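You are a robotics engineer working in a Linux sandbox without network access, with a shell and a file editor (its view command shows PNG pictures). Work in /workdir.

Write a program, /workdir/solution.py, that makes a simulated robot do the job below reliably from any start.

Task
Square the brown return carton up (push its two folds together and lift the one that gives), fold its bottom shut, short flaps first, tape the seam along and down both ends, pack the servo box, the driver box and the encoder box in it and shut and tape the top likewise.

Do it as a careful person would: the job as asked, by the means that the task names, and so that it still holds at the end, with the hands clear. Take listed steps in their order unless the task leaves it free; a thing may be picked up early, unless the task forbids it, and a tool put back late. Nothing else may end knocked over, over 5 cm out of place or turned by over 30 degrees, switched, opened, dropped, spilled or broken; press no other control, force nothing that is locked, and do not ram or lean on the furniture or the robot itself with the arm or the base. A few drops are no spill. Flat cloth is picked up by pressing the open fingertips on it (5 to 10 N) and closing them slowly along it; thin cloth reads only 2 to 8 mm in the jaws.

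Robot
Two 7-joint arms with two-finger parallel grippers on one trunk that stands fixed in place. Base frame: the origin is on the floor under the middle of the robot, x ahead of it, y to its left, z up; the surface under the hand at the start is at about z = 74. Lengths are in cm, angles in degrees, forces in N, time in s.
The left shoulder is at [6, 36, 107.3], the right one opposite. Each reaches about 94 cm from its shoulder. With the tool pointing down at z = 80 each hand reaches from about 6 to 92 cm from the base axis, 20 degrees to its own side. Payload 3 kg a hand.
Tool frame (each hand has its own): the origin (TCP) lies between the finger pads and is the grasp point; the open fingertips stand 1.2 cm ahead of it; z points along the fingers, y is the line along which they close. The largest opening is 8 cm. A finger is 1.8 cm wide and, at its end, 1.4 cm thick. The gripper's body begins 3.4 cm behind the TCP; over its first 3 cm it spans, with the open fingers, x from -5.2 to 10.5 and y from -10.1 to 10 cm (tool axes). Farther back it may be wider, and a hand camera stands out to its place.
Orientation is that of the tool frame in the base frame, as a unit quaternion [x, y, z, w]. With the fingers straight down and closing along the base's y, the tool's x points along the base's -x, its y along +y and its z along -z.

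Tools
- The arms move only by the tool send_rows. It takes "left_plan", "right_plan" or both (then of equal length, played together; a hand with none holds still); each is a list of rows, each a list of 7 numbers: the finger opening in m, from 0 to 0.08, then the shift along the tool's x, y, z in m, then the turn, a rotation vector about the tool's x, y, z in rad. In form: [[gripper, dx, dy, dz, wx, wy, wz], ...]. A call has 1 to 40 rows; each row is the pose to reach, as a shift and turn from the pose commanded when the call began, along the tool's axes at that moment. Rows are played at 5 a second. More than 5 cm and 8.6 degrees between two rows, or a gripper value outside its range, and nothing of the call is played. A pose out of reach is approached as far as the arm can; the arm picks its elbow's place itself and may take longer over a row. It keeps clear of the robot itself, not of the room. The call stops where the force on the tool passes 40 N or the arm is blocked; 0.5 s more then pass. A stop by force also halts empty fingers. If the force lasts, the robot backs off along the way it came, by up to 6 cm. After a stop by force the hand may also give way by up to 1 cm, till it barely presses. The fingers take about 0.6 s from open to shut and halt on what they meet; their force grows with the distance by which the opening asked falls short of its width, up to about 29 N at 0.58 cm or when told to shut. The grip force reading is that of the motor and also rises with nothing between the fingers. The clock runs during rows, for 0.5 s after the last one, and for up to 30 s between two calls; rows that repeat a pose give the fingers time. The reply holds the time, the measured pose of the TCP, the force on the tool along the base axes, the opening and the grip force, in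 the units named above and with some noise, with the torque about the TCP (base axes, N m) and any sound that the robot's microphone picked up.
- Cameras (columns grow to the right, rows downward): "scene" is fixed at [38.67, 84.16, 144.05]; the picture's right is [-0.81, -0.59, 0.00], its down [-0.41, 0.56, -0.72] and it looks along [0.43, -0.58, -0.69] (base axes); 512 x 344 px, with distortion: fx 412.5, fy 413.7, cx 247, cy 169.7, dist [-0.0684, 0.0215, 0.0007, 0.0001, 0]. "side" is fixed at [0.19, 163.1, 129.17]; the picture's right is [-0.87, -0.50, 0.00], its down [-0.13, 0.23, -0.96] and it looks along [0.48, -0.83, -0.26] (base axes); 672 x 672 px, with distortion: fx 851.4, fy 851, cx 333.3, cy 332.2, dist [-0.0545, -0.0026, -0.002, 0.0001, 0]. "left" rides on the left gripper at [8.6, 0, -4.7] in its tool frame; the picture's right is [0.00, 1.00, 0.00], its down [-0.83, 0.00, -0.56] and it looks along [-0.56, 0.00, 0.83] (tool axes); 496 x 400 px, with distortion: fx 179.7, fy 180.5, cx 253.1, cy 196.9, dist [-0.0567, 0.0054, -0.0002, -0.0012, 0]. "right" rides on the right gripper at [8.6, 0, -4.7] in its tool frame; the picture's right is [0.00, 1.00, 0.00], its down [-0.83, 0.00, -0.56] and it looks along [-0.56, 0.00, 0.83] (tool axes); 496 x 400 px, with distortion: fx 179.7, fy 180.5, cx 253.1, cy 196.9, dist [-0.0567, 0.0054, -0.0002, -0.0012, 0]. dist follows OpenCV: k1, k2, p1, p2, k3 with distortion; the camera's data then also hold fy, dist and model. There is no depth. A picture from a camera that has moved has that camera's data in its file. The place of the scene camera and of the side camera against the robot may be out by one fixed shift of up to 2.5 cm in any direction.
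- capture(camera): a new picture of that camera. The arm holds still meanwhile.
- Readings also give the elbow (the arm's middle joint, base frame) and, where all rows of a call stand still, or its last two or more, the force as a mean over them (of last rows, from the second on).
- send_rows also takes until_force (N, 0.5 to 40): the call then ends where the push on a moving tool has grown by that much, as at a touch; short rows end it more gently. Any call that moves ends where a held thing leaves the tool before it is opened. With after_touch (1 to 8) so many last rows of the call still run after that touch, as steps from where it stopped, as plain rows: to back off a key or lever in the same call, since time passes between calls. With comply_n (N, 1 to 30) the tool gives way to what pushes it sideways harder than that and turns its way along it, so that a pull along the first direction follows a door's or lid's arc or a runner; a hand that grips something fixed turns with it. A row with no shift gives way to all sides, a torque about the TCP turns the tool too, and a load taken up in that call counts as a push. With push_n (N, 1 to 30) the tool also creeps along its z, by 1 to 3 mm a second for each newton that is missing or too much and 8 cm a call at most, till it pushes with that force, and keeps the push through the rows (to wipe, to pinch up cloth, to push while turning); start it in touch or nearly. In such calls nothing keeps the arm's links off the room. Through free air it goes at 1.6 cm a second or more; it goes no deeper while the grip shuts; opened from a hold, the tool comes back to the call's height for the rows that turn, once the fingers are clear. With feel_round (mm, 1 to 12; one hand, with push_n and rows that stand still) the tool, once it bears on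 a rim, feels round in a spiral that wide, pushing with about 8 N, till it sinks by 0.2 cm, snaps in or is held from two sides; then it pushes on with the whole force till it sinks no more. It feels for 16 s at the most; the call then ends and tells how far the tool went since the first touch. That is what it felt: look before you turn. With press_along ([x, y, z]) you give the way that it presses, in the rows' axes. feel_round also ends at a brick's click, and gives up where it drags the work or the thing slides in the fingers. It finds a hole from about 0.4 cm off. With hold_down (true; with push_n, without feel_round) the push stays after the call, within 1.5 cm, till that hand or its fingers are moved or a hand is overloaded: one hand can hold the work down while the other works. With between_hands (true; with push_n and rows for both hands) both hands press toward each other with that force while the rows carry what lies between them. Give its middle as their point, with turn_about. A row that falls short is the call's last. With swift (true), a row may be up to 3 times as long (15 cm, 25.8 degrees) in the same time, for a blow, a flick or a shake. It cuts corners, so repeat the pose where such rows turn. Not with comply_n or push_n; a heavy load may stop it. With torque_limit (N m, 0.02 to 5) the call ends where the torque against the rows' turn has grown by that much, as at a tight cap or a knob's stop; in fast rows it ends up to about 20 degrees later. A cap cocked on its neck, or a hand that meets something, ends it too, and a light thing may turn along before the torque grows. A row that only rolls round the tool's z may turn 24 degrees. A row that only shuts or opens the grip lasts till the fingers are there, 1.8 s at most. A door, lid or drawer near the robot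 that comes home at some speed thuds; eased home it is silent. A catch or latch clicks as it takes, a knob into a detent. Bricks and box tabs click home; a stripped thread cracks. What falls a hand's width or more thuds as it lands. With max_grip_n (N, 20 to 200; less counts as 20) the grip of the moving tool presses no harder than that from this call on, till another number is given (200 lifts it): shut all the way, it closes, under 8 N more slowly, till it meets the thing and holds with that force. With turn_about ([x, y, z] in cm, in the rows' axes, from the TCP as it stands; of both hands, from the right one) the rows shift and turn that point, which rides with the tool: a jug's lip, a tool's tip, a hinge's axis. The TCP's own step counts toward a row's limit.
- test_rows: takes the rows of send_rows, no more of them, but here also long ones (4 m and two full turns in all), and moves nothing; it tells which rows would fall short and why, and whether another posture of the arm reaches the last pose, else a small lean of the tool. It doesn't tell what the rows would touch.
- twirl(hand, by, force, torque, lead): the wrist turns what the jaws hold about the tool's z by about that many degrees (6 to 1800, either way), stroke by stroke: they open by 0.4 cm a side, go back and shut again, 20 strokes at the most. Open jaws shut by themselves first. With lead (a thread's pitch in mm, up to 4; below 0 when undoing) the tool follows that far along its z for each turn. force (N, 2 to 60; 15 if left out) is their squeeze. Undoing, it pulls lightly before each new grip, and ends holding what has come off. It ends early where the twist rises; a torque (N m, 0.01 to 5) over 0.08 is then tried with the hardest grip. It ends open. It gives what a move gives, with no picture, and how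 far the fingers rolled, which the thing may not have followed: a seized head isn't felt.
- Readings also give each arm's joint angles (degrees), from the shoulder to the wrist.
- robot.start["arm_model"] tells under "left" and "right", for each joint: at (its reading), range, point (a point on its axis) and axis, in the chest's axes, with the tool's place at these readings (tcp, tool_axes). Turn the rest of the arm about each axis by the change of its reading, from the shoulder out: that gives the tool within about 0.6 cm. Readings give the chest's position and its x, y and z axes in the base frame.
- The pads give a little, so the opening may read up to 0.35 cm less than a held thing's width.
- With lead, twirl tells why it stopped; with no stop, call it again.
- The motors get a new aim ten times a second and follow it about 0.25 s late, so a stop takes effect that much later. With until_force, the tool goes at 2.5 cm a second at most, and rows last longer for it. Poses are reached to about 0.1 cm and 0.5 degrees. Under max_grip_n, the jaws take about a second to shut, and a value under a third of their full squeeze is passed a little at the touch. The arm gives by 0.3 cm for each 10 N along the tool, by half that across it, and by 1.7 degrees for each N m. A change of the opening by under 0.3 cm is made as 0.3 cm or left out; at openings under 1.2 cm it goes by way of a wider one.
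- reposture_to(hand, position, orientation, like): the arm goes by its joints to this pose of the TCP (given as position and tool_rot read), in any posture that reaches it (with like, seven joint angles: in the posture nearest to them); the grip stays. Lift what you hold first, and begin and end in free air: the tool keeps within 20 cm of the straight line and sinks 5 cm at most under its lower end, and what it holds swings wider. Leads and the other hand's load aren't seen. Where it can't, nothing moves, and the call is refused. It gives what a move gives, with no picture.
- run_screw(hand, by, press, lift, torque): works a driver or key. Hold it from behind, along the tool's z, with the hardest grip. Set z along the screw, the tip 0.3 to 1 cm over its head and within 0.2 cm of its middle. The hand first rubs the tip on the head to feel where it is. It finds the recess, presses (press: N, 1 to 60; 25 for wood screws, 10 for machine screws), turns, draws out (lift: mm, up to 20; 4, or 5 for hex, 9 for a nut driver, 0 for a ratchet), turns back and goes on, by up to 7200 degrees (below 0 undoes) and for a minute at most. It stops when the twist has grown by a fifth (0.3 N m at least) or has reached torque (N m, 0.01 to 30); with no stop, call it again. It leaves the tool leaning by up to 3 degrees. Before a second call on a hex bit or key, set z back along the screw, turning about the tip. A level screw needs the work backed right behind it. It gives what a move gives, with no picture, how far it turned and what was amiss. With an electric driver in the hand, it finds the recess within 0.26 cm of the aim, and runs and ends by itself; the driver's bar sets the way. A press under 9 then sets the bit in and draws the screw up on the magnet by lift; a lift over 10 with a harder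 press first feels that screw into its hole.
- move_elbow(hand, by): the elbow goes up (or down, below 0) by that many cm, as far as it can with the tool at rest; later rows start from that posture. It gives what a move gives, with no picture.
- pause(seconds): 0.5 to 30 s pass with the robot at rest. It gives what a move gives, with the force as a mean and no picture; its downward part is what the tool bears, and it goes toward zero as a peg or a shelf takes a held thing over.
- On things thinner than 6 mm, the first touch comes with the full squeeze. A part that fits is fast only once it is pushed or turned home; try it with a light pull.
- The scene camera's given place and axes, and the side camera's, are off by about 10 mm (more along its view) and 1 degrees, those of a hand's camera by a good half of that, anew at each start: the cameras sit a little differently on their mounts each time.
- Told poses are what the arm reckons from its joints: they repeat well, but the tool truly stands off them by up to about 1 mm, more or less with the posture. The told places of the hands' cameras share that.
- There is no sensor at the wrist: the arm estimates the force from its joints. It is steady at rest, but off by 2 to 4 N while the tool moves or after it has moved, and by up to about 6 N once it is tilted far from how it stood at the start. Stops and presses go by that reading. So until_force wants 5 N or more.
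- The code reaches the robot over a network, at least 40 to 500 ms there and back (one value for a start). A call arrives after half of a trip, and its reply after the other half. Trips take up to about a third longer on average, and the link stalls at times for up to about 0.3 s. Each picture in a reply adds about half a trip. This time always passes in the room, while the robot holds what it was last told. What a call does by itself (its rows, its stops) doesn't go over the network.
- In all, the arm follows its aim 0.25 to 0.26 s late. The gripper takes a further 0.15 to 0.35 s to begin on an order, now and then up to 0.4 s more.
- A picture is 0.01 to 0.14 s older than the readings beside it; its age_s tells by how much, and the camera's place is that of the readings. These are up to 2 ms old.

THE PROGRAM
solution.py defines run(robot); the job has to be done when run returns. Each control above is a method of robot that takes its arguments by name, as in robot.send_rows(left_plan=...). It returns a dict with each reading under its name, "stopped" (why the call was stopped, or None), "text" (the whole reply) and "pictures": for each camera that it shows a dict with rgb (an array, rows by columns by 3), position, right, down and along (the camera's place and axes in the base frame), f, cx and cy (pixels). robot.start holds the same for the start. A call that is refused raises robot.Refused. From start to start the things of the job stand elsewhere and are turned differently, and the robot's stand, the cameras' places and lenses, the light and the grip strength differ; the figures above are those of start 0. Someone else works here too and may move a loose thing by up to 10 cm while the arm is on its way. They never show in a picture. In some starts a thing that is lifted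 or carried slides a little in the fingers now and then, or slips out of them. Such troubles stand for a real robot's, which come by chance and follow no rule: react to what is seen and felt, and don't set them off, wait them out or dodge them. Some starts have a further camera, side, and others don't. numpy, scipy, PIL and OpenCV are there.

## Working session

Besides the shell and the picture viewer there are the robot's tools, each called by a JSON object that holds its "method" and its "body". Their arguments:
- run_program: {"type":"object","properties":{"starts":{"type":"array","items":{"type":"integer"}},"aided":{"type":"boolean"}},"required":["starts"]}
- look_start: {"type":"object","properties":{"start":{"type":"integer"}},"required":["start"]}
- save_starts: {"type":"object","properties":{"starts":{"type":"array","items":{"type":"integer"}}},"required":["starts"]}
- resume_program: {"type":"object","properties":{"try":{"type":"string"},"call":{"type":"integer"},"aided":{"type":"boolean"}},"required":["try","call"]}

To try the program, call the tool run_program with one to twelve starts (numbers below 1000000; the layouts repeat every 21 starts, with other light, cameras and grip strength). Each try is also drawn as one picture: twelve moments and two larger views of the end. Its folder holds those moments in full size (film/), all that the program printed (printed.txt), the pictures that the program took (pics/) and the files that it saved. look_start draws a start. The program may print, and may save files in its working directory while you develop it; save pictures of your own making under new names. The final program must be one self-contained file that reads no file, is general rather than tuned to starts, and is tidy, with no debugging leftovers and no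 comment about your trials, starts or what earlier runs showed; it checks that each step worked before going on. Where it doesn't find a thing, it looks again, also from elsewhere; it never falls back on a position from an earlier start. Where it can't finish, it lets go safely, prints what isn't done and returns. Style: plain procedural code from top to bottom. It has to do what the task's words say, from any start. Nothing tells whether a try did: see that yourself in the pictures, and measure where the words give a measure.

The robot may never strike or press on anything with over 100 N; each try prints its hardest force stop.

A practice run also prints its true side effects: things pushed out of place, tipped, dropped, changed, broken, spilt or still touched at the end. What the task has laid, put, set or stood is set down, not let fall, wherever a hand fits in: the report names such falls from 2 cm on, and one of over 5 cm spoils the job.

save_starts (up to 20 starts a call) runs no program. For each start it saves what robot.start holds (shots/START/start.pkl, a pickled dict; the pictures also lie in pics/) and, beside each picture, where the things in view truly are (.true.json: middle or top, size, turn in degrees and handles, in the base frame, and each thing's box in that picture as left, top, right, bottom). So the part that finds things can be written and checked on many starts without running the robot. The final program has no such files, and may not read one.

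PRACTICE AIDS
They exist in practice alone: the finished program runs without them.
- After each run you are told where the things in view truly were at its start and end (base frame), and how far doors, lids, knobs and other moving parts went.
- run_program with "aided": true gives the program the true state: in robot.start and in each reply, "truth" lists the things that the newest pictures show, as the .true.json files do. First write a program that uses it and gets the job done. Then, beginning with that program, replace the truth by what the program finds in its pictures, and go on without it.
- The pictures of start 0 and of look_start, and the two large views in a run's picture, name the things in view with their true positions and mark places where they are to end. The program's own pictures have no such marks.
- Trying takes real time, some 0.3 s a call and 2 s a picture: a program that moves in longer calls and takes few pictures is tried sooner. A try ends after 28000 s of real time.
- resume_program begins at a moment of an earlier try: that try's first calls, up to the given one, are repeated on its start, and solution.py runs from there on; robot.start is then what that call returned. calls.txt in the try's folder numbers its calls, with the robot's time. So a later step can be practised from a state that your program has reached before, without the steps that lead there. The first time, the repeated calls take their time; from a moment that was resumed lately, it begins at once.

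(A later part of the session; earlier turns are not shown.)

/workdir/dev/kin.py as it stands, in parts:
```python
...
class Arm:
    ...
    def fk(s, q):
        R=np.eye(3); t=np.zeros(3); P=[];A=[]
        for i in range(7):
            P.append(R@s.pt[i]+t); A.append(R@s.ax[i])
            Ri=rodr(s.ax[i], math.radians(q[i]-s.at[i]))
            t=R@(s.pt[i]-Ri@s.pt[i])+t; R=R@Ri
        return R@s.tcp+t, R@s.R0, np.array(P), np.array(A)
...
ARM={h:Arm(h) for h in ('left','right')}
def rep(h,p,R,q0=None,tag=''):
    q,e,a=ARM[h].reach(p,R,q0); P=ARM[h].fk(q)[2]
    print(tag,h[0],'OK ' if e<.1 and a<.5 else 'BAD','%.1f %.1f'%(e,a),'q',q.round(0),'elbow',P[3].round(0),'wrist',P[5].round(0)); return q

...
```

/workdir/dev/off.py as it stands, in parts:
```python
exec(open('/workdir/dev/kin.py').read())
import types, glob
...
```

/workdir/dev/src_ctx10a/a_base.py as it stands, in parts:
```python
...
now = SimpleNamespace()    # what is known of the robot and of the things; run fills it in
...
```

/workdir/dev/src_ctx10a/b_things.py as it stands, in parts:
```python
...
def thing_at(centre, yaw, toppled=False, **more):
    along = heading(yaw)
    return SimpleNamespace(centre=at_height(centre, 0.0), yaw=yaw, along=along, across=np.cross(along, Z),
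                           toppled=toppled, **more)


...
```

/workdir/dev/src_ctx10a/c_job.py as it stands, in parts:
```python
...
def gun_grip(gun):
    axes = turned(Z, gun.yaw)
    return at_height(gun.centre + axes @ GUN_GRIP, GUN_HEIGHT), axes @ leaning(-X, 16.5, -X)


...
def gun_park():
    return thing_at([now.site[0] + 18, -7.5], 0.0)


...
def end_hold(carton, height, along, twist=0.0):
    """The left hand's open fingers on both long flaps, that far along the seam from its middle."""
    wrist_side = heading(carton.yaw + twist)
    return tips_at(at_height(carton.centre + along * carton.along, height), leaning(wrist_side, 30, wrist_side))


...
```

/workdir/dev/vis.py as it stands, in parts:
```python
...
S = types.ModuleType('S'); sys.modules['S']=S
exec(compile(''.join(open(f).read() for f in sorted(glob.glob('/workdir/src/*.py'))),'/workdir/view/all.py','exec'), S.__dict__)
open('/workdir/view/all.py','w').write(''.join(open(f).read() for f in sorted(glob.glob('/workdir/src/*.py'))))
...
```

```bash
cd /workdir; sed -n 210,285p src/c_job.py; echo ......; sed -n 612,873p src/c_job.py
```

```text
GUN_GRIP = np.array([-4.3, -1.8, 0.0])    # in the gun's frame: x to its head, z up while it lies
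GUN_ROLLER = np.array([14.15, -5.15, 0.0])
GUN_HEIGHT = TABLE + 2.9
GUN_IN_HAND = turned(Y, 17.5) @ DOWN    # the gun's weight swings its handle up against the camera


def gun_grip(gun):
    axes = turned(Z, gun.yaw)
    return at_height(gun.centre + axes @ GUN_GRIP, GUN_HEIGHT), axes @ leaning(-X, 16.5, -X)


def turn_gun_over(gun):
    """Lifts the toppled gun by the end of its handle until it hangs, and lays it down on its other side."""
    tail = at_height(gun.centre + turned(Z, gun.yaw) @ [-13.2, 1.8, 0], TABLE + 2.2)
    camera = 1 if within_reach('right', (tail, tool_axes(-Z, gun.along))) else -1    # toward the head, or away
    pick_up('right', GUN, (tail, tool_axes(-Z, camera * gun.along)), 2.25)
    hanging = at_height(gun_park().centre - 1.8 * Y, TABLE + 32), leaning(-X, 45, -camera * X)
    move('right', *over_the_top('right', hanging, TABLE + 33), step=1.5, turn=4)
    move('right', shifted(hanging, -6 * Z), step=0.4, until_force=6)
    top = now.pose['right'][0]
    length = top[2] - TABLE
    move('right', *[(at_height(top - (length + 3) * sin(tilt) * X, TABLE + length * cos(tilt) + 2.9 * sin(tilt)),
                     leaning(-X, 45 - tilt / 2, -camera * X)) for tilt in range(3, 91, 3)])
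    release('right', 2.2)
    move('right', shifted(now.pose['right'], 8 * Z))
    now.seen[GUN] = thing_at(now.pose['right'][0] + 14 * X, 0.0)


def find_gun():
    for _ in range(3):
        gun = find(GUN)
        if not gun.toppled:
            return gun
        turn_gun_over(gun)
    raise Trouble('the tape gun lies on its wrong side')


def take_gun():
    if 'right' not in now.held:
        gun = find_gun()
        pick_up('right', GUN, gun_grip(gun), 2.25)
        now.gun_home = now.gun_home or gun
        move('right', shifted(now.pose['right'], 2.5 * Z), step=0.5)


def lay_gun(place):
    """Sees to it that the gun lies at that place."""
    for _ in range(3):
        if 'right' in now.held:
            put_down('right', gun_grip(place), 2.5)
        gun = find_gun()
        if now.gun_home and np.linalg.norm(gun.centre - place.centre) < 2.5 and abs(wrapped(gun.yaw - place.yaw)) < 12:
            return rest('right')
        take_gun()
    raise Trouble('the tape gun does not lie where it should')


def gun_park():
    return thing_at([now.site[0] + 18, -7.5], 0.0)


def park_gun():
    take_gun()
    lay_gun(gun_park())


def roller_at(point, seam, slope):
    """The right hand's pose with the gun's roller there and its handle sloping from upright toward seam."""
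    head = -Z * cos(slope) - seam * sin(slope)
    back = -seam * cos(slope) + Z * sin(slope)
    gun_axes = np.column_stack([head, back, np.cross(head, back)])
    return point - gun_axes @ (GUN_ROLLER - GUN_GRIP), gun_axes @ GUN_IN_HAND.T


# ------------------------------------------------------------------ squaring and turning the carton
......
TAPE_YAW = 170.0
TAPE_PLACES = [-14.1, -11.9, *range(-9, 10, 2), 11.9, 14.1]    # from the seam's middle, and on down the end walls


def gun_waiting(lift=0.0):
    """Here the gun is clear of the carton that is slid to be taped, yet low and well in from the table's edges."""
    return np.array([86.0, -17.0, TABLE + 9.5 + lift]), gun_grip(gun_park())[1]


def end_hold(carton, height, along, twist=0.0):
    """The left hand's open fingers on both long flaps, that far along the seam from its middle."""
    wrist_side = heading(carton.yaw + twist)
    return tips_at(at_height(carton.centre + along * carton.along, height), leaning(wrist_side, 30, wrist_side))


def side_hold(carton, height, aside):
    """The left hand's fingers that far beside the seam."""
    return tips_at(at_height(carton.centre + aside * carton.across - 1.5 * carton.along, height),
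                   leaning(carton.across, 40, carton.across))


def press_on(hold, push):
    """Brings the left hand down to that pose, and on from there until it presses with that force."""
    free = force('left')[2]
    move('left', hold, step=0.6)
    for _ in range(7):
        if force('left')[2] - free > push:
            return now.pose['left'][0][2] - hold[0][2]
        move('left', shifted(now.pose['left'], -0.15 * Z))
    raise Trouble('the flaps were not felt')


def press_flaps(carton, height, push, along=7.0):
    """Presses on both long flaps; tells the height of the fingertips at which that gives the force."""
    now.opening['left'] = 8.0
    travel('left', end_hold(carton, height + 5.5, along), height + 9)
    return height + press_on(end_hold(carton, height, along), push)


def lift_off():
    move('left', shifted(now.pose['left'], 6 * Z), step=1.2)


def slide_carton(centre, yaw, off, askew):
    """Presses on the long flaps and slides the carton until it is no farther off and askew from that place.

    It turns best about the end that is not held, and it lags behind the hand, the more while the flaps are loose.
    Pulled along by one end, it would tip over.
    """
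    def hold(way):
        axis = heading(way[3])
        return end_hold(thing_at(way[:3] + LENGTH / 2 * axis, way[3]), height, along, way[4])

    for _ in range(5):
        carton = find_carton()
        turn = yaw - carton.yaw
        if np.linalg.norm(carton.centre - centre) < off and abs(turn) < askew:
            return carton
        expect(carton.state, carton.folds, centre, yaw)
        lag = np.sign(turn) * (2 if carton.state in now.taped else 9)
        start = np.r_[carton.centre - LENGTH / 2 * carton.along, carton.yaw, 0]
        end = np.r_[centre - LENGTH / 2 * heading(yaw), yaw, lag]
        middle = start + (end - start) * ([0.6, 0.6, 0, 0, 0] if turn > 0 else [0.4, 0.4, 0, 1, 1])
        pulled = (end - start)[:3] @ heading(middle[3]) > 1
        along = LENGTH / 2 - 0.46 * (RIM[carton.state] - TABLE) if pulled else 7.5
        height = press_flaps(carton, RIM[carton.state] + 0.4, 13, along)
        move('left', *[hold(way) for a, b in ((start, middle), (middle, end))
                       for way in np.linspace(a, b, 4 + int(math.dist(a[:3], b[:3]) / 2 + abs(b - a)[3] / 4))[1:]])
        lift_off()
    raise Trouble('the carton would not slide to its place')


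def run_tape(carton):
    """Rolls the tape up the far wall, along the seam and down the near wall, and tears it off.

    Where it passes places that are still bare, it must be heard to unroll.
    """
    top, wall = RIM[carton.state] + BOARD / 2, LENGTH / 2 + BOARD + 1.1
    bare = now.bare[carton.state]
    at = np.array([-wall - 3.0, 5.0, 20.0, 0.0])    # along the seam, over the top, slope, beside the seam

    def pose(x, z, slope, aside):
        yaw = np.interp(x, [-9, 9], [min(carton.yaw, 164), max(carton.yaw, 176)])
        return roller_at(at_height(carton.centre + x * carton.along + aside * carton.across, top + z),
                         heading(yaw), slope)

    def roll(*goals, step=0.7):
        poses = []
        for goal in goals:
            goal = np.r_[goal, at[len(goal):]]
            count = int(max(math.dist(at[:2], goal[:2]) / step, abs(goal[2] - at[2]) / 5)) + 1
            poses += [pose(*point) for point in np.linspace(at, goal, count + 1)[1:]]
            at[:] = goal
        move('right', *poses)

    def lay(points, inward):
        """Presses along the points; where no tape is heard to unroll, again, deeper or to one side."""
        lengths = [np.sign(x) * (LENGTH / 2 + BOARD - z) if inward[0] else x for x, z, _ in points]
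        points = np.array([(*point, at[3]) for point in points])
        inward, aside = np.array([*inward, 0, 0]), np.array([0, 0, 0, 1])
        for i in range(len(points) - 1):
            due = {place for place in bare if lengths[i] < place < lengths[i + 1]}
            for change in (0, 0.4 * inward, 0.4 * inward + 1.2 * aside, 0.4 * inward - 1.2 * aside):
                start, end = points[i:i + 2] + change
                if not np.allclose(at, start):
                    roll(at - (1.2 if i or np.any(change) else 0) * inward, start - 1.2 * inward, step=1.2)
                now.heard.clear()
                roll(start, end)
                if 'rip' in now.heard or not due:
                    break
            else:
                roll(at - 2.5 * inward)
                raise Trouble('the tape did not unroll')
            points += change
            bare.difference_update(due)
            if inward[1]:
                now.taped.add(carton.state)

    press_flaps(carton, top + 0.2, 12)
    move('right', gun_waiting(9), pose(*at), step=3, turn=6)
    roll((-wall - 2.0, 0.0, 8), (-wall - 1.2, -6.3, 8), step=1.5)
    lay([(-wall + 1.6, z, 8) for z in (-6.3, -2.7, -0.6)], (1, 0))
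    roll((-wall + 0.5, -0.3, 8), (-wall + 0.4, 1.0, 8), (-wall + 0.7, 2.1, 7), (-9.5, 2.1, 7))
    lay([(x, 0.85, 7) for x in (-9.5, -6.5, -3.5)], (0, -1))
    hold = side_hold(carton, top, 5.7)
    move('left', shifted(now.pose['left'], 3 * Z + carton.along), step=1.5)
    move('left', shifted(now.pose['left'], 3 * Z + 10 * carton.across), shifted(hold, 4 * Z + 2 * carton.across),
         shifted(hold, 1.2 * Z))
    move('left', hold, step=0.3)
    lay([(x, at[1], slope) for x, slope in ((-3.5, 7), (1.0, 10), (5.5, 10), (10.0, 10))], (0, -1))
    roll((11.3, 1.8, 15), (wall + 0.9, 1.2, 58), (wall + 0.9, -1.3, 84), step=1)
    move('left', side_hold(carton, top + 1.2, 5.7), side_hold(carton, top + 1.2, 0.5), step=1.2)
    press_on(side_hold(carton, top - 0.1, 0.5), 8)
    lay([(wall - 0.65, z, slope) for z, slope in ((-1.3, 84), (-4.0, 88), (-7.0, 88))], (-1, 0))
    roll((wall + 2, -6.5, 88), (wall + 2, 0.0, 70), (wall + 1, 5.0, 50), step=1.5)
    lift_off()
    rest('left')
    roll((4.0, 6.0, 25), (-wall - 3.0, 6.0, 20), step=3)
    move('right', gun_waiting(9), gun_waiting(), step=3, turn=6)


def bare_places(carton):
    """Those of the tape's places at which the seam has the same hue as the board beside it."""
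    top, wall = RIM[carton.state] + BOARD, LENGTH / 2 + BOARD
    travel_both([looking(at_height(carton.centre + 25 * SIDE[hand] * carton.along - 11 * carton.across, top + 16),
                         at_height(carton.centre + 8 * SIDE[hand] * carton.along, top)) for hand in HANDS])
    views = {hand: photo(hand) for hand in HANDS}
    rest_both()
    bare = set()
    for place in TAPE_PLACES:
        point = at_height(carton.centre + np.clip(place, -wall, wall) * carton.along, top - max(abs(place) - wall, 0))
        on, beside = (colours_at(views['left' if place > 0 else 'right'],
                                 point + np.outer(np.r_[offsets, -offsets], carton.across))[:, 1:].mean(axis=0)
                      for offsets in (np.linspace(0.4, 1.4, 6), np.linspace(4.0, 5.5, 6)))
        contrast = abs(on - beside).sum()
        if not contrast > (0.25 if abs(place) < wall else 0.09):
            bare.add(place)
    return bare


def tape_seam(end, gun_place):
    """Slides the carton to where the gun reaches both ends, tapes it, slides it back and lays the gun at that place."""
    bench = np.array([max(now.site[0], 66.0), -2.0, 0.0])
    back = np.array([now.site[0], max(SITE_Y, gun_place.centre[1] + 22), 0.0])
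    now.bare.setdefault(end, set(TAPE_PLACES))
    for _ in range(4):
        if end in now.taped or 'right' not in now.held and find_carton().yaw > 110:
            slide_carton(back, 88.0, 3.5, 20.0)
            rest('left')
        if end in now.taped:
            if 'right' in now.held:
                move('right', shifted(gun_grip(gun_park()), 5 * Z), step=2.5)
            lay_gun(gun_place)
            now.bare[end] = bare_places(now.carton)
            if not now.bare[end]:
                return
        take_gun()
        move('right', *over_the_top('right', gun_waiting(), TABLE + 9.5), step=2.5, turn=5)
        carton = slide_carton(bench, TAPE_YAW, 2.5, 9.0)
        expect_folds(carton.folds)
        run_tape(carton)
    raise Trouble('the tape does not cover the seam and both ends')


# ------------------------------------------------------------------ the job

def back_off():
    """Brings both hands up and out of the way after a trouble; a box that is still held goes back to its place."""
    now.broken_off = True
    if now.carton and now.carton.views:
        expect_folds(now.carton.folds)
    for hand in HANDS:
        now.pose[hand] = measured(hand)
        if hand in now.held and set_jaws(hand, 0.0, max_grip=200 if now.held[hand].name == GUN else 20) < 1:
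            name = now.held.pop(hand).name
            now.fallen.add(name)
            now.seen[name] = thing_at(now.pose[hand][0], 0.0)
        if hand not in now.held:
            rest(hand)
    for hand, held in list(now.held.items()):
        if held.name != GUN:
            put_down(hand, held.pose, 18.0)
            rest(hand)
        elif now.pose[hand][1][2, 2] > -0.85:    # the gun is raised for taping
            move(hand, shifted(now.pose[hand], 12 * Z), gun_waiting(20), gun_waiting(), step=2.5, turn=5)


def steps():
    return [
        ('finding the table and the things', find_table),
        *[('moving the %s aside' % name, partial(move_aside, name)) for name in BOXES],
        ('laying the tape gun ready', park_gun),
        ('squaring the carton up', square_up),
        ('standing it bottom up', stand_bottom_up),
        ('folding its bottom shut', partial(shut_end, 170, 92, 78, fold_long_flaps_together)),
        ('taping its bottom', lambda: tape_seam('bottom', gun_park())),
        ('laying it on its wall', lay_on_wall),
        ('standing it upright', stand_upright),
        ('opening its top', open_top),
        *[('packing the ' + name, partial(pack, name)) for name in BOXES],
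        ('folding its top shut', partial(shut_end, 140, 58, 48, fold_long_flaps_in_turn)),
        ('taping its top', lambda: tape_seam('top', now.gun_home)),
    ]


def let_go():
    """Leaves both hands empty and clear; the gun is laid where the carton is not."""
    back_off()
    if 'right' in now.held:
        on_bench = now.carton and find_carton().centre[1] < 10
        put_down('right', shifted(gun_waiting(), -6.6 * Z) if on_bench else gun_grip(gun_park()), 5.0)
    rest_both()


def attempt(name, step):
    """Runs a step, and after a trouble backs off and runs it again; tells whether it got done."""
    for tries in range(5):
        try:
            if tries:
                back_off()
            step()
            return True
        except (Trouble, now.robot.Refused) as trouble:
            print('While %s: %s' % (name, trouble))
    return False


def begin(robot):
    vars(now).update(robot=robot, readings=dict(robot.start), heard=[], held={}, seen={}, fallen=set(), edge=None, site=None,
                     carton=None, broken_off=False, taped=set(), bare={}, packed={}, gun_home=None)
    now.pose = {hand: measured(hand) for hand in HANDS}
    now.opening = {hand: 8.0 for hand in HANDS}
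    now.mount = {hand: np.zeros(6) for hand in HANDS}


def run(robot):
    begin(robot)
    job = steps()
    while job and attempt(*job[0]):
        job.pop(0)
    attempt('letting go', let_go if job else rest_both)
    print('Not done: ' + '; '.join(name for name, _ in job) if job else 'The carton is packed and taped.')
```

```bash
cd /workdir; W=230 dev/lg 400 084_start139 | grep -n "####" ; W=230 dev/lg 1000 084_start139 | sed -n '/#### 8/,$p' | head -70; cat dev/drv.py
```

```text
10:#### 1 finding the table and the things t=23
12:#### 2 moving the servo box aside t=35
14:#### 3 moving the driver box aside t=36
16:#### 4 moving the encoder box aside t=37
34:#### 5 laying the tape gun ready t=70
86:#### 6 squaring the carton up t=213
99:#### 7 standing it bottom up t=244
114:#### 8 folding its bottom shut t=301
#### 8 folding its bottom shut t=301
128 look_down:645 R82.6,-16.0,97.7 F-0,-0,-0 |   
130 look_down:645 R80.7,-10.0,96.9 F-0,0,0 | bt=2  
   found tape gun [86.36 -8.11] -1 s0.66 err [-0.54 -0.51] -1.4
132 pick_up:803 R82.1,-9.8,82.0 F-1,-1,0 o5.00 |   
   pre tape gun s0.35
TROUBLE 8 133 the tape gun has been moved
134 rest:234 L58.1,46.0,106.0 F-0,-1,0 |   
135 rest:234 R56.0,-17.9,106.0 F0,-1,-0 |   
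136 carton_views:728 L58.0,31.7,110.4 F0,-1,1 R57.5,4.7,110.3 F0,-1,-0 |   
   carton bottom [68.73 17.98] 89 sh0 s0.51 [92 90 47 41] err [-0.15 -0.1 ] -0.8 true [97, 93, 42, 41]
   carton bottom [68.73 17.98] 89 sh0 s0.51 [92 90 47 41] err [-0.15 -0.1 ] -0.8 true [97, 93, 42, 41]
   carton bottom [68.73 17.98] 89 sh0 s0.51 [92 90 47 41] err [-0.15 -0.1 ] -0.8 true [97, 93, 42, 41]
139 look_down:645 R82.6,-16.1,97.8 F0,-1,0 |   
141 look_down:645 R80.6,-10.1,97.0 F0,-0,1 | bt=2  
   found tape gun [86.11 -7.94] -1 s0.67 err [-0.79 -0.34] -0.6
143 pick_up:803 R81.9,-9.7,82.0 F-1,-1,0 o5.00 |   
   pre tape gun s0.41
TROUBLE 8 144 the tape gun has been moved
145 rest:234 L58.0,46.0,105.9 F-0,-2,0 |   
146 rest:234 R56.0,-17.9,106.1 F-0,1,-0 |   
147 carton_views:728 L57.9,31.7,110.4 F1,-0,1 R57.6,4.7,110.3 F-0,-1,-1 |   
   carton bottom [68.71 17.9 ] 89 sh-1 s0.49 [86 78 47 27] err [-0.17 -0.18] -1.2 true [97, 93, 42, 41]
   carton bottom [68.71 17.9 ] 89 sh-1 s0.49 [86 78 47 27] err [-0.17 -0.18] -1.2 true [97, 93, 42, 41]
   carton bottom [68.71 17.9 ] 89 sh-1 s0.49 [86 78 47 27] err [-0.17 -0.18] -1.2 true [97, 93, 42, 41]
150 look_down:645 R82.3,-16.0,97.8 F-0,-1,-0 |   
152 look_down:645 R80.4,-9.9,97.0 F-0,-0,0 | bt=2  
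   found tape gun [86.1  -7.89] -0 s0.66 err [-0.8  -0.29] -0.3
154 pick_up:803 R81.8,-9.7,81.9 F-0,-1,-1 o5.00 |   
   pre tape gun s0.50
156 pick_up:806 R81.8,-9.7,76.9 F-0,-0,1 o5.00 |   
157 pick_up:808 R81.8,-9.7,76.9 F0,-0,1 o2.20 | sw16.4,0.8  
   grip right 35.9
158 take_gun:1026 R81.8,-9.8,79.4 F0,-0,-4 o2.20 | sw16.3,0.8  
159 tape_seam:1562 R86.0,-16.9,83.6 F-1,0,-4 o2.20 | sw16.8,0.8  
160 press_flaps:1420 L68.9,25.9,97.2 F0,1,2 |   
161 press_on:1409 L69.1,26.0,92.5 F-0,1,16 | C61.5,18.3,85.6_y-90_t90 bb=77 fb=81 ft=2  
162 slide_carton:1451 L60.2,-0.6,92.1 F1,1,11 q89,37,-52 | C67.3,-9.0,85.1_y-8_t87 bb=83 bt=-2 fb=79 ft=24 lw=92  
163 lift_off:1425 L60.1,-0.7,97.6 F2,-2,1 q96,33,-61 | C67.5,-8.4,85.6_y-5_t90 bb=46 fb=47 ft=9 lw=90 rb=92 sw16.1,0.8  
164 carton_views:732 L60.1,-0.7,97.9 F1,-2,2 q96,33,-61 | sw16.8,0.8  
   >> left hand out of reach, approached as far as the arm can: row 1 (row 1: the arm would meet the other arm; short by 1.9 cm and 0.0 degrees)
TROUBLE 8 164 the left hand fell short of its place
165 rest:234 |   
   >> left hand out of reach, approached as far as the arm can: row 1 (row 1: the arm would meet the other arm; short by 2.0 cm and 0.0 degrees)
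166 rest:234 |   
   >> left hand out of reach, approached as far as the arm can: row 1 (row 1: the arm would meet the other arm; short by 2.0 cm and 0.0 degrees)
def run(robot):
    begin(robot)
    if STATE:
        import base64; DEV.n, keep = pickle.loads(base64.b64decode(STATE)); vars(now).update(keep)
    job = steps()
    def logged(i):
        def step():
            try: job[i][1]()
            except (Trouble, robot.Refused) as e:
                log('TROUBLE', i, DEV.n, e); DEV.tries = getattr(DEV, 'tries', 0) + 1
                if DEV.tries >= TRIES: raise RuntimeError(str(e))
                raise Trouble('%d %s' % (DEV.n, str(e)[:70]))
        return step
    try:
        for i in range(FROM, min(TO + 1, len(job))):
            DEV.tries = 0
            if not attempt(str(i), logged(i)): break
            mark(i + 1, job[i][0])
        else: print('DONE')
    except Exception as e:
        import traceback; log(traceback.format_exc()); print('END', i, repr(e)[:150])
```

```bash
cd /workdir; cat dev/gx; cat dev/aid.py | head -120; for s in 140 141 142 143; do W=200 dev/lg 2000 084_start$s | grep -B3 -m1 "out of reach" ; done
```

```text
#!/bin/sh
# gx STEP RUN file.py : resume state before STEP of RUN and run experiment(robot) from file
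/workdir/dev/go $1 $1 $2 >/tmp/gx.txt; cat /tmp/gx.txt
cat $3 >> /workdir/solution.py
cat >> /workdir/solution.py <<'EOT'
def steps(): return [('experiment', experiment)] * 20
EOT

# ================= dev harness =================
import sys, pickle, os
np.set_printoptions(precision=2, suppress=True, linewidth=170)
DEV = SimpleNamespace(n=0, truth={}, quiet=False, log=open('log.txt', 'w', buffering=1), k=0, seen={})
def log(*a): print(*a, file=DEV.log)
def T(name):
    return DEV.truth.get(name) or DEV.truth.get('brown return carton ' + name)
def cstate():
    out = []
    for t in now.readings.get('truth') or []:
        n = t['name']
        if n == 'brown return carton': out.insert(0, 'C%s_y%.0f_t%s' % (','.join('%.1f' % v for v in t['centre']), t['yaw'], t.get('tilt')))
        elif n.startswith('brown') and 'now' in t and abs(t['now']) > 1.5 and 'back wall' not in n and 'right wall' not in n:
            out.append('%s=%.0f' % (''.join(w[0] for w in n.split()[3:5]), t['now']))
    moved = []
    for t in now.readings.get('truth') or []:
        n = t['name']
        if n == 'red tape gun' and now.readings['right_opening'] < 2.4 and t.get('handles'):
            p, R = measured('right'); c = R.T @ (np.array(t['centre']) - p); hd = R.T @ (np.array(t['handles'][0]) - p)
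            u = unit(c - hd - [0, 1.8, 0]); moved.append('sw%.1f,%.1f' % (math.degrees(math.atan2(u[2], -u[0])), c @ u - 4.3))
        elif not n.startswith('brown'):
            v = (tuple(t['centre']), t['yaw'], t.get('tilt'))
            if DEV.seen.setdefault(n, v) != v: moved.append('[%s_%s_y%.0f_t%s]' % (n[:5], ','.join('%.1f' % x for x in v[0]), v[1], v[2])); DEV.seen[n] = v
    return ' '.join(out[:1] + sorted(out[1:]) + moved)
_take = take
def take(reply):
    h0 = len(now.heard); _take(reply); DEV.n += 1
    for t in reply.get('truth') or []: DEV.truth[t['name']] = t
    f = sys._getframe(1); names = []
    while f and f.f_code.co_name != 'run':
        if f.f_code.co_name not in ('follow', 'move', 'move_both', 'travel', 'travel_both', 'take', 'photo', '_photo', 'set_jaws'): names.append('%s:%d' % (f.f_code.co_name, f.f_lineno))
        f = f.f_back
    r = now.readings
    if 'left_position' in reply and not DEV.quiet:
        f1 = lambda v: ','.join('%.1f' % x for x in v)
        fm = lambda v: ','.join('%.0f' % x for x in v)
        arms = ''
        for h in HANDS:
            v = np.r_[r[h + '_position'], np.array(r[h + '_force']) / 20, r[h + '_opening']]
            if np.abs(v - DEV.seen.get(h, 0)).max() > 0.15 or ''.join(names).startswith('raise_elbow'): arms += '%s%s F%s%s ' % (h[0].upper(), f1(r[h + '_position']), fm(r[h + '_force']), (' o%.2f' % v[6] if v[6] < 7.8 else '') + (' q%s' % fm(r[h + '_joint angles'][:3]) if abs(r[h + '_joint angles'][2]) > 20 else '')); DEV.seen[h] = v
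        cs = cstate().split(' '); new = [w for w in cs if w not in DEV.seen.get('cs', [])]; DEV.seen['cs'] = cs
        log('%d %s %s| %s %s %s' % (DEV.n, names[0] if names else '', arms, ' '.join(new), ' '.join(now.heard[h0:]), reply['stopped'] or ''))
        extra = [l for l in reply['text'].splitlines() if l.strip() and not l.startswith(('left_', 'right_', 'time', 'chest', 'heard', 'left joints', 'right joints', 'taken', 'stops so far')) and l != reply['stopped']]
        if extra and not reply['stopped']: log('   >>', ' / '.join(extra)[:260])
        for h in HANDS:
            q = r[h + '_joint angles']
            if abs(q[4]) > 160 or q[5] < -29 or q[6] > 115 or q[6] < -205 or q[3] < 32 or abs(q[1]) > 95 or abs(q[0]) > 160 or abs(q[2]) > 160: log('   limit?', h, q)
    return reply
_photo, _find, _fit_carton = photo, find, fit_carton
def photo(hand):
    r = take(now.robot.capture(camera=hand)); pic = r['pictures'][hand]; f = sys._getframe(1); tag = 'x'
    while f:
        n = f.f_code.co_name
        if n == 'survey': tag = 'survey'; break
        if n == 'find' and 'name' in f.f_locals: tag = f.f_locals['name'].split()[0]; break
        if n == 'carton_views': tag = f.f_locals['carton'].state.split()[0]; break
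        if n == 'pick_up': tag = 'pre'; break
        if n == 'bare_places': tag = 'seam'; break
        if n == 'look_inside': tag = 'inside'; break
        f = f.f_back
    DEV.k += 1
    pickle.dump(dict(pic=pic, tag=tag, cam=hand, truth=dict(DEV.truth), fresh=[t['name'] for t in r.get('truth') or []], pose={h: measured(h) for h in HANDS}, call=DEV.n, edge=now.edge, mount=dict(now.mount)), open('look_%03d_%s_%s.pkl' % (DEV.k, tag, hand), 'wb'))
    return picture(hand, pic)
def find(name):
    x = _find(name); t = T({GUN: 'red tape gun', FLAT: 'brown return carton'}.get(name, name)); err = ''
    if t: err = 'err %s %.1f' % ((x.centre - t['centre'] - 7 * (name == FLAT) * heading(t['yaw']))[:2], wrapped(x.yaw - t['yaw'], 180 if name in BOXES else 360))
    log('   found', name, x.centre[:2], '%.0f s%.2f' % (x.yaw, x.score), err)
    return x
def true_carton(state):
    t = T('brown return carton'); yaw = 90 + wrapped(t['yaw'] - 90, 180)
    if yaw < 30: yaw += 180
    c = np.array(t['centre']); ac = np.cross(heading(yaw), Z)
    if state == 'bottom': c = c + 7.18 * ac
    if state == 'top': c = c - 7.18 * ac
    if T('left wall'): c = c - heading(t['yaw']) * 7 * sin(T('left wall')['now'] - 90)
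    return thing_at(c, yaw)
_best_fit = best_fit
def best_fit(views, *a, **k):
    r = _best_fit(views, *a, **k); f = sys._getframe(1)
    if f.f_code.co_name == 'still_there': log('   pre', f.f_locals['name'], 's%.2f' % r[0])
    if f.f_code.co_name == 'look_inside':
        t = T(f.f_locals['other']); log('   found inside', f.f_locals['other'], r[1].round(1), 's%.2f' % r[0], t and 'err %s %.1f' % (r[1][:2] - t['centre'][:2], wrapped(r[1][2] - t['yaw'], 180)))
    return r
def fit_carton(views, expected, reach):
    state, folds = expected.state, expected.folds
    x = _fit_carton(views, expected, reach); err = ''
    pickle.dump(dict(state=state, expected=(expected.centre, expected.yaw), folds=folds, reach=reach, looks=(DEV.k - 1, DEV.k)), open('fit_%03d.pkl' % DEV.k, 'wb'))
    if T('brown return carton'):
        t = true_carton(state); err = 'err %s %.1f' % ((x.centre - t.centre)[:2], x.yaw - t.yaw)
        if state in RIM: err += ' true %s' % [round((T('%s %s flap' % (n, state)) or {'now': 999})['now']) for n in ('left', 'right', *(('back', 'front') if state == 'bottom' else ('front', 'back')))]
    log('   carton', state, x.centre[:2], '%.0f sh%.0f s%.2f' % (x.yaw, x.shear, x.score), x.folds.round().astype(int), err)
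    return x
_colours_at = colours_at
def colours_at(view, points):
    r = _colours_at(view, points); f = sys._getframe(1)
    if f.f_code.co_name == '<genexpr>' and f.f_back.f_code.co_name == 'bare_places':
        DEV.cs = getattr(DEV, 'cs', []) + [r[:, 1:].mean(axis=0)]
        if len(DEV.cs) == 2 * len(TAPE_PLACES):
            log('   tape', ' '.join('%.0f' % (100 * np.nan_to_num(abs(a - b).sum())) for a, b in zip(DEV.cs[::2], DEV.cs[1::2]))); DEV.cs = []
    return r
_begin = begin
def begin(robot):
    _begin(robot)
    for h in HANDS:
        o = robot.start[h + '_opening']; now.opening[h] = 8.0 if o > 7.8 else o
    for t in robot.start.get('truth') or []: DEV.truth[t['name']] = t
_set_jaws = set_jaws
def set_jaws(hand, opening, max_grip=200):
    r = _set_jaws(hand, opening, max_grip)
    if opening == 0: log('   grip', hand, now.readings[hand + '_grasp_force'])
    return r
def mark(i, s):
    log('####', i, s, 't=%.0f' % now.readings['time'])
    keep = {k: getattr(now, k) for k in ('held', 'mount', 'seen', 'edge', 'site', 'gun_home', 'taped', 'packed', 'bare', 'fallen')}
    keep['carton'] = now.carton and SimpleNamespace(**{**vars(now.carton), 'views': None, 'before': None})
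    pickle.dump((DEV.n, keep), open('state_%02d.pkl' % i, 'wb'))
def tst(hand, *poses):
    place, axes = now.pose[hand]
    rows = [[0.08, *map(float, axes.T @ (p[0] - place) / 100), *map(float, Rotation.from_matrix(axes.T @ p[1]).as_rotvec())] for p in poses]
199 carton_views:732 L56.2,7.7,110.0 F1,-0,-0 | sw18.0,-0.0  
   carton bottom [68.81 -1.59] 175 sh1 s0.64 [] err [0.07 0.17] -0.3 true [96, 94, 90, 90]
201 press_flaps:1420 L65.6,-1.3,99.3 F-0,-1,-2 | sw17.9,-0.0  
   >> left hand out of reach, approached as far as the arm can: row 9 (row 9: the arm would meet the other arm; short by 2.2 cm and 0.0 degrees)
401 slide_carton:1451 L58.1,-0.5,85.0 F1,6,11 q91,48,-50 | C66.8,4.8,78.7_y-14_t90 bt=90 ft=90 [servo_59.1,-0.6,76.8_y76_t0] [drive_71.7,-3.3,76.2_y75_t0] [encod_66.2,-1.8,76.2_y77_t4] sw16.9,0.1  
402 lift_off:1425 L58.0,-0.7,90.5 F1,-1,-2 q99,45,-59 | bt=48 ft=49 lt=88 rt=88  
403 carton_views:732 L58.0,-0.7,95.9 F1,-0,-2 q105,42,-68 |   
   >> left hand out of reach, approached as far as the arm can: row 2 (row 2: the arm would meet the other arm; short by 2.3 cm and 0.0 degrees)
194 carton_views:732 L53.9,7.5,110.0 F1,-2,1 | sw17.6,0.3  
   carton bottom [66.74 -1.56] 177 sh1 s0.61 [] err [-0.12 -0.02] -1.1 true [95, 95, 90, 90]
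196 press_flaps:1420 L63.2,-1.0,100.0 F1,2,-0 |   
   >> left hand out of reach, approached as far as the arm can: row 8 (row 8: the arm would meet the other arm; short by 0.7 cm and 2.0 degrees)
162 carton_views:732 L54.1,7.7,110.0 F2,-0,0 |   
   carton bottom [66.82 -1.42] 176 sh-1 s0.65 [] err [ 0.09 -0.17] -0.1 true [96, 94, 90, 91]
164 press_flaps:1420 L63.1,-0.7,100.1 F1,2,-0 |   
   >> left hand out of reach, approached as far as the arm can: row 8 (row 8: the arm would meet the other arm; short by 0.9 cm and 2.0 degrees)
```

```bash
cd /workdir; ls runs/084_start139 runs/084_start139/film; cat dev/kin.py | head -80
```

```text
runs/084_start139:
calls.txt
film
film.png
fit_023.pkl
fit_025.pkl
fit_027.pkl
fit_029.pkl
fit_031.pkl
fit_033.pkl
fit_038.pkl
fit_043.pkl
log.txt
look_001_survey_left.pkl
look_002_survey_right.pkl
look_003_survey_left.pkl
look_004_survey_right.pkl
look_005_survey_left.pkl
look_006_survey_right.pkl
look_007_survey_left.pkl
look_008_survey_right.pkl
look_009_survey_left.pkl
look_010_survey_right.pkl
look_011_survey_left.pkl
look_012_survey_right.pkl
look_013_tape_right.pkl
look_014_tape_right.pkl
look_015_pre_right.pkl
look_016_tape_right.pkl
look_017_tape_right.pkl
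look_018_flat_left.pkl
look_019_flat_left.pkl
look_020_flat_left.pkl
look_021_flat_left.pkl
look_022_open_left.pkl
look_023_open_right.pkl
look_024_open_left.pkl
look_025_open_right.pkl
look_026_open_left.pkl
look_027_open_right.pkl
look_028_bottom_left.pkl
look_029_bottom_right.pkl
look_030_bottom_left.pkl
look_031_bottom_right.pkl
look_032_bottom_left.pkl
look_033_bottom_right.pkl
look_034_tape_right.pkl
look_035_tape_right.pkl
look_036_pre_right.pkl
look_037_bottom_left.pkl
look_038_bottom_right.pkl
look_039_tape_right.pkl
look_040_tape_right.pkl
look_041_pre_right.pkl
look_042_bottom_left.pkl
look_043_bottom_right.pkl
look_044_tape_right.pkl
look_045_tape_right.pkl
look_046_pre_right.pkl
pics
printed.txt
solution.py
state_01.pkl
state_02.pkl
state_03.pkl
state_04.pkl
state_05.pkl
state_06.pkl
state_07.pkl
state_08.pkl

runs/084_start139/film:
00_0s.png
01_19s.png
02_53s.png
03_73s.png
04_90s.png
05_113s.png
06_151s.png
07_184s.png
08_221s.png
09_268s.png
10_343s.png
11_411s.png
import numpy as np, pickle, math
from scipy.spatial.transform import Rotation as Rot
exec(open('/workdir/dev/lib0.py').read())
_s = pickle.load(open('/workdir/shots/0/start.pkl','rb'))
AM = _s['arm_model']; CH = np.array([0,0,107.3])
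def rodr(a, t):
    K = np.array([[0,-a[2],a[1]],[a[2],0,-a[0]],[-a[1],a[0],0]])
    return np.eye(3) + math.sin(t)*K + (1-math.cos(t))*K@K
class Arm:
    def __init__(s, h):
        m = AM[h]; s.h=h
        s.at=np.array(m['at']); s.rng=np.array(m['range']); s.pt=np.array(m['point'])+CH
        s.ax=np.array([unit(a) for a in m['axis']]); s.tcp=np.array(m['tcp'])+CH
        U,_,V=np.linalg.svd(np.array(m['tool_axes']).T); s.R0=U@V
    def fk(s, q):
        R=np.eye(3); t=np.zeros(3); P=[];A=[]
        for i in range(7):
            P.append(R@s.pt[i]+t); A.append(R@s.ax[i])
            Ri=rodr(s.ax[i], math.radians(q[i]-s.at[i]))
            t=R@(s.pt[i]-Ri@s.pt[i])+t; R=R@Ri
        return R@s.tcp+t, R@s.R0, np.array(P), np.array(A)
    def ik(s, p, R, q, it=60, margin=2):
        q=np.array(q,float); lo=s.rng[:,0]+margin; hi=s.rng[:,1]-margin
        lo[3]=30
        for k in range(it):
            pp,RR,P,A=s.fk(q)
            e=np.r_[(p-pp)/30, Rot.from_matrix(R@RR.T).as_rotvec()]
            J=np.vstack([np.cross(A,pp-P).T/30, A.T])
            u=(q-(lo+hi)/2)/((hi-lo)/2)
            g=-(u**5)*0.3; g[2]-=0.1*u[2]
            if k>it-8: g*=0
            Ji=J.T@np.linalg.inv(J@J.T+1e-3*np.eye(6))
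            dq=Ji@e+(np.eye(7)-Ji@J)@g
            dq*=min(1,0.3/np.abs(dq).max()) if np.abs(dq).max()>0 else 1
            q=np.clip(q+np.degrees(dq),lo,hi)
        pp,RR,P,A=s.fk(q)
        return q, np.linalg.norm(p-pp), math.degrees(np.linalg.norm(Rot.from_matrix(R@RR.T).as_rotvec()))
    def reach(s,p,R,q0=None,tries=8):
        p=np.array(p,float); best=None; rs=np.random.RandomState(0)
        seeds=[q0 if q0 is not None else s.at]+[s.at+rs.uniform(-1,1,7)*[30,20,40,20,90,30,120] for _ in range(tries)]
        for q in seeds:
            r=s.ik(p,R,q)
            if best is None or r[1]+r[2]*.3<best[1]+best[2]*.3: best=r
            if best[1]<0.1 and best[2]<0.5: break
        return best
ARM={h:Arm(h) for h in ('left','right')}
def rep(h,p,R,q0=None,tag=''):
    q,e,a=ARM[h].reach(p,R,q0); P=ARM[h].fk(q)[2]
    print(tag,h[0],'OK ' if e<.1 and a<.5 else 'BAD','%.1f %.1f'%(e,a),'q',q.round(0),'elbow',P[3].round(0),'wrist',P[5].round(0)); return q

def follow(h,poses,q,verbose=True):
    """differential following through the list of poses"""
    A=ARM[h]; p0,R0=A.fk(q)[:2]; worst=0
    for k,(p,R) in enumerate(poses):
        e_=0;mn=999
        for pp,RR in interp((p0,R0),(np.array(p,float),R),3,6):
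            q,e,a=A.ik(pp,RR,q,it=14); e_=max(e_,e+a*.3); mn=min(mn,np.minimum(q-A.rng[:,0],A.rng[:,1]-q).min())
        P=A.fk(q)[2]
        if verbose: print(k,h[0],np.round(p),'err %.1f margin %.0f'%(e_,mn),'q',q.round(0),'elb',P[3].round(0),'wr',P[5].round(0))
        p0,R0=np.array(p,float),R; worst=max(worst,e_)
    return q
```

```bash
cd /workdir; W=170 dev/lg 2000 083_start128 | sed -n '/#### 8/,/#### 9/p' | head -70; tail -8 dev/aid.py
```

```text
#### 8 folding its bottom shut t=335
130 look_down:645 R79.8,-11.7,96.5 F-0,1,0 |   
132 look_down:645 R78.3,-9.0,96.3 F-2,1,0 | bt=2  
   found tape gun [81.54 -7.71] -1 s0.84 err [-0.16 -0.11] -0.7
134 pick_up:798 R77.2,-9.5,81.9 F-2,1,1 o5.00 |   
   pre tape gun s0.79
136 pick_up:801 R77.2,-9.6,76.9 F-2,1,0 o5.00 |   
137 pick_up:803 R77.2,-9.6,76.9 F-1,0,1 o2.20 | sw16.4,0.2  
   grip right 26.7
138 take_gun:1021 R77.1,-9.6,79.3 F-1,0,-5 o2.20 | sw16.7,0.3  
139 tape_seam:1554 R66.0,-24.0,104.0 F-1,1,-5 o2.20 | sw16.9,0.2  
140 press_flaps:1414 L64.0,26.4,97.1 F2,2,1 | sw17.1,0.2  
141 press_on:1403 L64.1,26.5,92.4 F2,-0,14 | C56.6,18.5,85.6_y-90_t90 bb=79 fb=82  
142 slide_carton:1445 L58.1,-0.5,92.1 F0,3,11 q93,36,-54 | C64.2,-9.7,85.5_y-14_t90 bb=86 bt=-3 fb=86 ft=11 lw=93  
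143 lift_off:1419 L58.0,-0.6,97.5 F0,0,-0 q101,32,-64 | C64.5,-9.0,85.6_y-8_t90 bb=48 fb=49 lw=89  
144 carton_views:727 L73.3,10.8,109.8 F-1,1,0 q35,38,-30 |   
146 carton_views:727 L53.6,7.2,110.0 F0,0,0 q68,-9,-36 |   
   carton bottom [65.91 -1.63] 172 sh-0 s0.63 [88 90 45 49] err [0.3  0.27] -0.1 true [95, 95, 48, 49]
148 press_flaps:1414 L58.4,-0.5,97.1 F0,1,-0 q73,18,-39 |   
149 press_on:1403 L58.4,-0.6,92.3 F-0,2,12 q70,24,-35 | C64.5,-8.9,85.6_y-8_t90 bb=83 fb=82  
150 run_tape:1498 R77.2,-2.8,113.8 F-3,2,-5 o2.20 | bb=84 fb=83 sw17.0,0.2  
151 roll:1472 R79.2,-3.6,102.8 F-2,4,-4 o2.20 | sw17.4,0.2  
152 roll:1472 R77.6,-3.5,102.8 F1,3,-4 o2.20 |   
153 roll:1472 R76.5,-3.2,106.4 F3,2,-6 o2.27 | sw18.0,0.3 rip 
154 roll:1472 R76.5,-3.2,108.5 F2,2,-6 o2.29 | C64.5,-8.9,85.7_y-8_t90 rip 
155 roll:1472 R76.3,-3.2,111.2 F-0,3,-3 o2.20 | C64.5,-8.9,85.6_y-8_t90 bb=85 fb=85 sw17.6,0.4  
156 roll:1472 | bb=86 sw17.7,0.3  
157 roll:1472 L58.4,-0.6,91.9 F2,-0,5 q70,25,-35 R73.4,-2.8,110.5 F-0,3,9 o2.20 | C64.5,-8.8,85.6_y-8_t90 bb=91 fb=91 lb=96 rip 
158 roll:1472 R70.5,-2.4,110.6 F1,3,9 o2.20 | sw18.0,0.3 rip 
159 run_tape:1504 L57.3,-0.3,94.6 F1,1,-0 q74,20,-39 | sw17.9,0.3  
160 run_tape:1505 L68.2,4.7,92.4 F0,2,1 | sw18.0,0.3  
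161 run_tape:1507 L68.2,4.7,91.8 F-2,3,12 | sw17.5,0.3  
162 roll:1472 R65.0,-1.5,110.6 F1,3,10 o2.20 | sw17.6,0.3 rip rip 
163 roll:1472 R60.6,-0.8,110.6 F0,3,11 o2.20 | sw18.1,0.2 rip 
164 roll:1472 R56.1,-0.3,110.6 F1,3,11 o2.20 q5,2,20 | sw17.4,0.3 rip rip 
165 roll:1472 R35.6,1.4,94.3 F-2,3,-3 o2.20 q9,4,32 | sw18.0,0.3  
166 run_tape:1510 L67.5,-0.5,92.4 F1,3,1 | C64.6,-8.8,85.6_y-8_t90 sw17.8,0.3  
167 press_on:1403 L67.5,-0.6,91.8 F-1,2,12 | sw18.4,0.3  
168 roll:1472 R36.0,1.3,94.2 F-5,3,-4 o2.20 q8,4,32 | sw17.8,0.3  
169 roll:1472 L67.8,-0.4,91.8 F6,2,11 R36.6,1.1,90.3 F-10,3,-3 o2.21 q8,15,29 | C66.0,-8.7,85.6_y-4_t90 rip rip 
170 roll:1472 R36.6,1.1,87.2 F-10,5,-3 o2.21 q8,23,26 |   
171 roll:1472 L67.7,-0.4,91.8 F2,2,12 R41.6,1.0,109.8 F-2,4,-4 o2.21 q12,-21,26 | C65.9,-8.7,85.6_y-4_t90 sw18.0,0.3  
172 lift_off:1419 L67.5,-0.5,97.1 F2,2,0 | C65.8,-8.7,85.6_y-4_t90 sw17.3,0.3  
173 rest:234 L58.0,46.1,105.9 F-0,0,-0 |   
174 roll:1472 R57.2,-0.4,114.5 F-2,4,-4 o2.20 | sw17.8,0.3 snap 
175 run_tape:1517 R66.0,-24.0,104.0 F-2,2,-3 o2.20 | sw18.1,0.3  
176 carton_views:727 L73.2,11.1,109.8 F-0,1,1 |   
178 carton_views:727 L53.6,7.7,110.0 F1,0,0 |   
   carton bottom [66.74 -1.44] 176 sh-0 s0.63 [] err [0.29 0.11] -0.2 true [96, 95, 91, 91]
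180 press_flaps:1414 L63.6,-1.2,97.1 F0,2,-0 |   
181 press_on:1403 L63.7,-1.2,91.8 F2,-0,4 |   
182 press_on:1407 L63.6,-1.2,91.8 F1,0,8 |   
183 press_on:1407 |   
184 press_on:1407 L63.6,-1.2,91.8 F0,2,13 |   
185 slide_carton:1445 L63.7,21.1,91.7 F4,-1,11 q-59,53,71 | C56.4,18.5,85.4_y-92_t89 ft=15  
186 lift_off:1419 L63.4,21.1,97.1 F1,-0,1 q-62,49,78 | C56.1,18.6,85.6_y-93_t90 lb=95 sw18.1,0.4  
187 carton_views:727 L52.5,4.6,110.5 F0,0,-0 q-67,-3,105 | sw18.1,0.3  
189 carton_views:727 L52.5,31.5,110.3 F1,1,0 q-96,68,116 | sw18.1,0.4  
   carton bottom [63.33 18.28] 87 sh0 s0.58 [] err [0.07 0.2 ] 0.0 true [95, 95, 91, 91]
191 rest:234 L58.0,46.0,106.0 F0,1,-0 q-95,51,101 | sw17.5,0.4  
192 raise_elbow:225 L58.0,45.9,106.0 F0,-1,0 R65.9,-24.0,104.0 F-1,-0,-4 o2.20 | sw18.1,0.4  
193 put_down:816 R77.1,-9.2,78.1 F-0,1,-3 o2.20 | sw17.9,0.3  
194 put_down:817 R77.1,-9.3,77.0 F-2,1,-2 o2.20 |   
195 release:810 R77.2,-9.3,77.0 F-2,0,1 o4.39 | [red t_81.8,-7.6,76.9_y0_t0]  
196 put_down:819 R77.1,-9.3,84.9 F-2,-0,1 o4.39 |   
197 look_down:645 R79.5,-12.4,96.3 F-2,1,1 |   
199 look_down:645 R77.8,-10.5,96.2 F-0,1,-1 |   
   found tape gun [81.6  -7.75] -0 s0.84 err [-0.2  -0.15] -0.3
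201 rest:234 R56.0,-18.0,106.0 F0,1,1 |   
202 bare_places:1523 L58.5,35.4,106.0 F1,0,1 R56.8,1.9,106.1 F-1,0,-0 q12,6,24 |   
    log('####', i, s, 't=%.0f' % now.readings['time'])
    keep = {k: getattr(now, k) for k in ('held', 'mount', 'seen', 'edge', 'site', 'gun_home', 'taped', 'packed', 'bare', 'fallen')}
    keep['carton'] = now.carton and SimpleNamespace(**{**vars(now.carton), 'views': None, 'before': None})
    pickle.dump((DEV.n, keep), open('state_%02d.pkl' % i, 'wb'))
def tst(hand, *poses):
    place, axes = now.pose[hand]
    rows = [[0.08, *map(float, axes.T @ (p[0] - place) / 100), *map(float, Rotation.from_matrix(axes.T @ p[1]).as_rotvec())] for p in poses]
    return now.robot.test_rows(**{hand + '_plan': rows})['text'].replace('\n', ' / ')[:170]
```

```bash
cd /workdir; cat > /tmp/k.py <<'E'
exec(open('/workdir/dev/kin.py').read())
import importlib.util, types, glob
S=types.ModuleType('S'); exec(''.join(open(f).read() for f in sorted(glob.glob('/workdir/src/*.py'))), S.__dict__)
S.now.site=np.array([68.5,18,0])
np.set_printoptions(precision=1,suppress=True,linewidth=170)
for p in ([86,-17,83.5],[66,-24,104],[80,-20,88],[74,-22,90]):
    R=S.gun_grip(S.gun_park())[1]
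    q=rep('right',np.array(p,float),R,q0=[10,25,0,95,0,60,0]); print(ARM['right'].fk(q)[2].round(0))
c=S.thing_at([66,-2],170)
for h in (90.6,83.7):
  for al in (7,2.5):
    p,R=S.end_hold(c,h,al); q=rep('left',p,R,q0=[-30,25,0,95,0,60,0]); print(p)
E
python3 /tmp/k.py
```

```text
 r OK  0.0 0.0 q [15. 61. -2. 63. -3. 40. 17.] elbow [ 37. -28. 116.] wrist [ 72. -20. 101.]
[[  6. -36. 107.]
 [  6. -36. 107.]
 [ 33. -29. 123.]
 [ 37. -28. 116.]
 [ 72. -20. 101.]
 [ 72. -20. 101.]
 [ 83. -17.  93.]]
 r OK  0.0 0.0 q [ 13.   6.  -1. 121.  -5.  37.  16.] elbow [ 17. -34. 138.] wrist [ 52. -26. 121.]
[[  6. -36. 107.]
 [  6. -36. 107.]
 [  9. -35. 139.]
 [ 17. -34. 138.]
 [ 52. -26. 121.]
 [ 52. -26. 121.]
 [ 63. -24. 114.]]
 r OK  0.0 0.0 q [15. 43. -3. 89. -3. 32. 16.] elbow [ 33. -29. 125.] wrist [ 66. -22. 105.]
[[  6. -36. 107.]
 [  6. -36. 107.]
 [ 27. -30. 131.]
 [ 33. -29. 125.]
 [ 66. -22. 105.]
 [ 66. -22. 105.]
 [ 77. -20.  98.]]
 r OK  0.0 0.0 q [ 15.  31.  -3. 107.  -4.  26.  16.] elbow [ 29. -31. 130.] wrist [ 60. -24. 107.]
[[  6. -36. 107.]
 [  6. -36. 107.]
 [ 22. -32. 134.]
 [ 29. -31. 130.]
 [ 60. -24. 107.]
 [ 60. -24. 107.]
 [ 71. -22. 100.]]
 l OK  0.0 0.0 q [ 39.  21.  -7. 122. -47.  13.  67.] elbow [ 21.  25. 134.] wrist [ 47.  10. 108.]
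[58.5 -0.7 91.6]
 l OK  0.0 0.0 q [ 38.  27.  -6. 115. -38.  14.  58.] elbow [ 24.  24. 132.] wrist [ 50.   8. 107.]
[62.9 -1.5 91.6]
 l OK  0.0 0.0 q [ 59.  33. -27. 123. -27.   0.  57.] elbow [ 21.  18. 130.] wrist [ 45.   9. 100.]
[58.5 -0.7 84.7]
 l OK  0.0 0.0 q [ 50.  36. -19. 114. -27.   4.  53.] elbow [ 24.  19. 128.] wrist [ 49.   8. 100.]
[62.9 -1.5 84.7]
```

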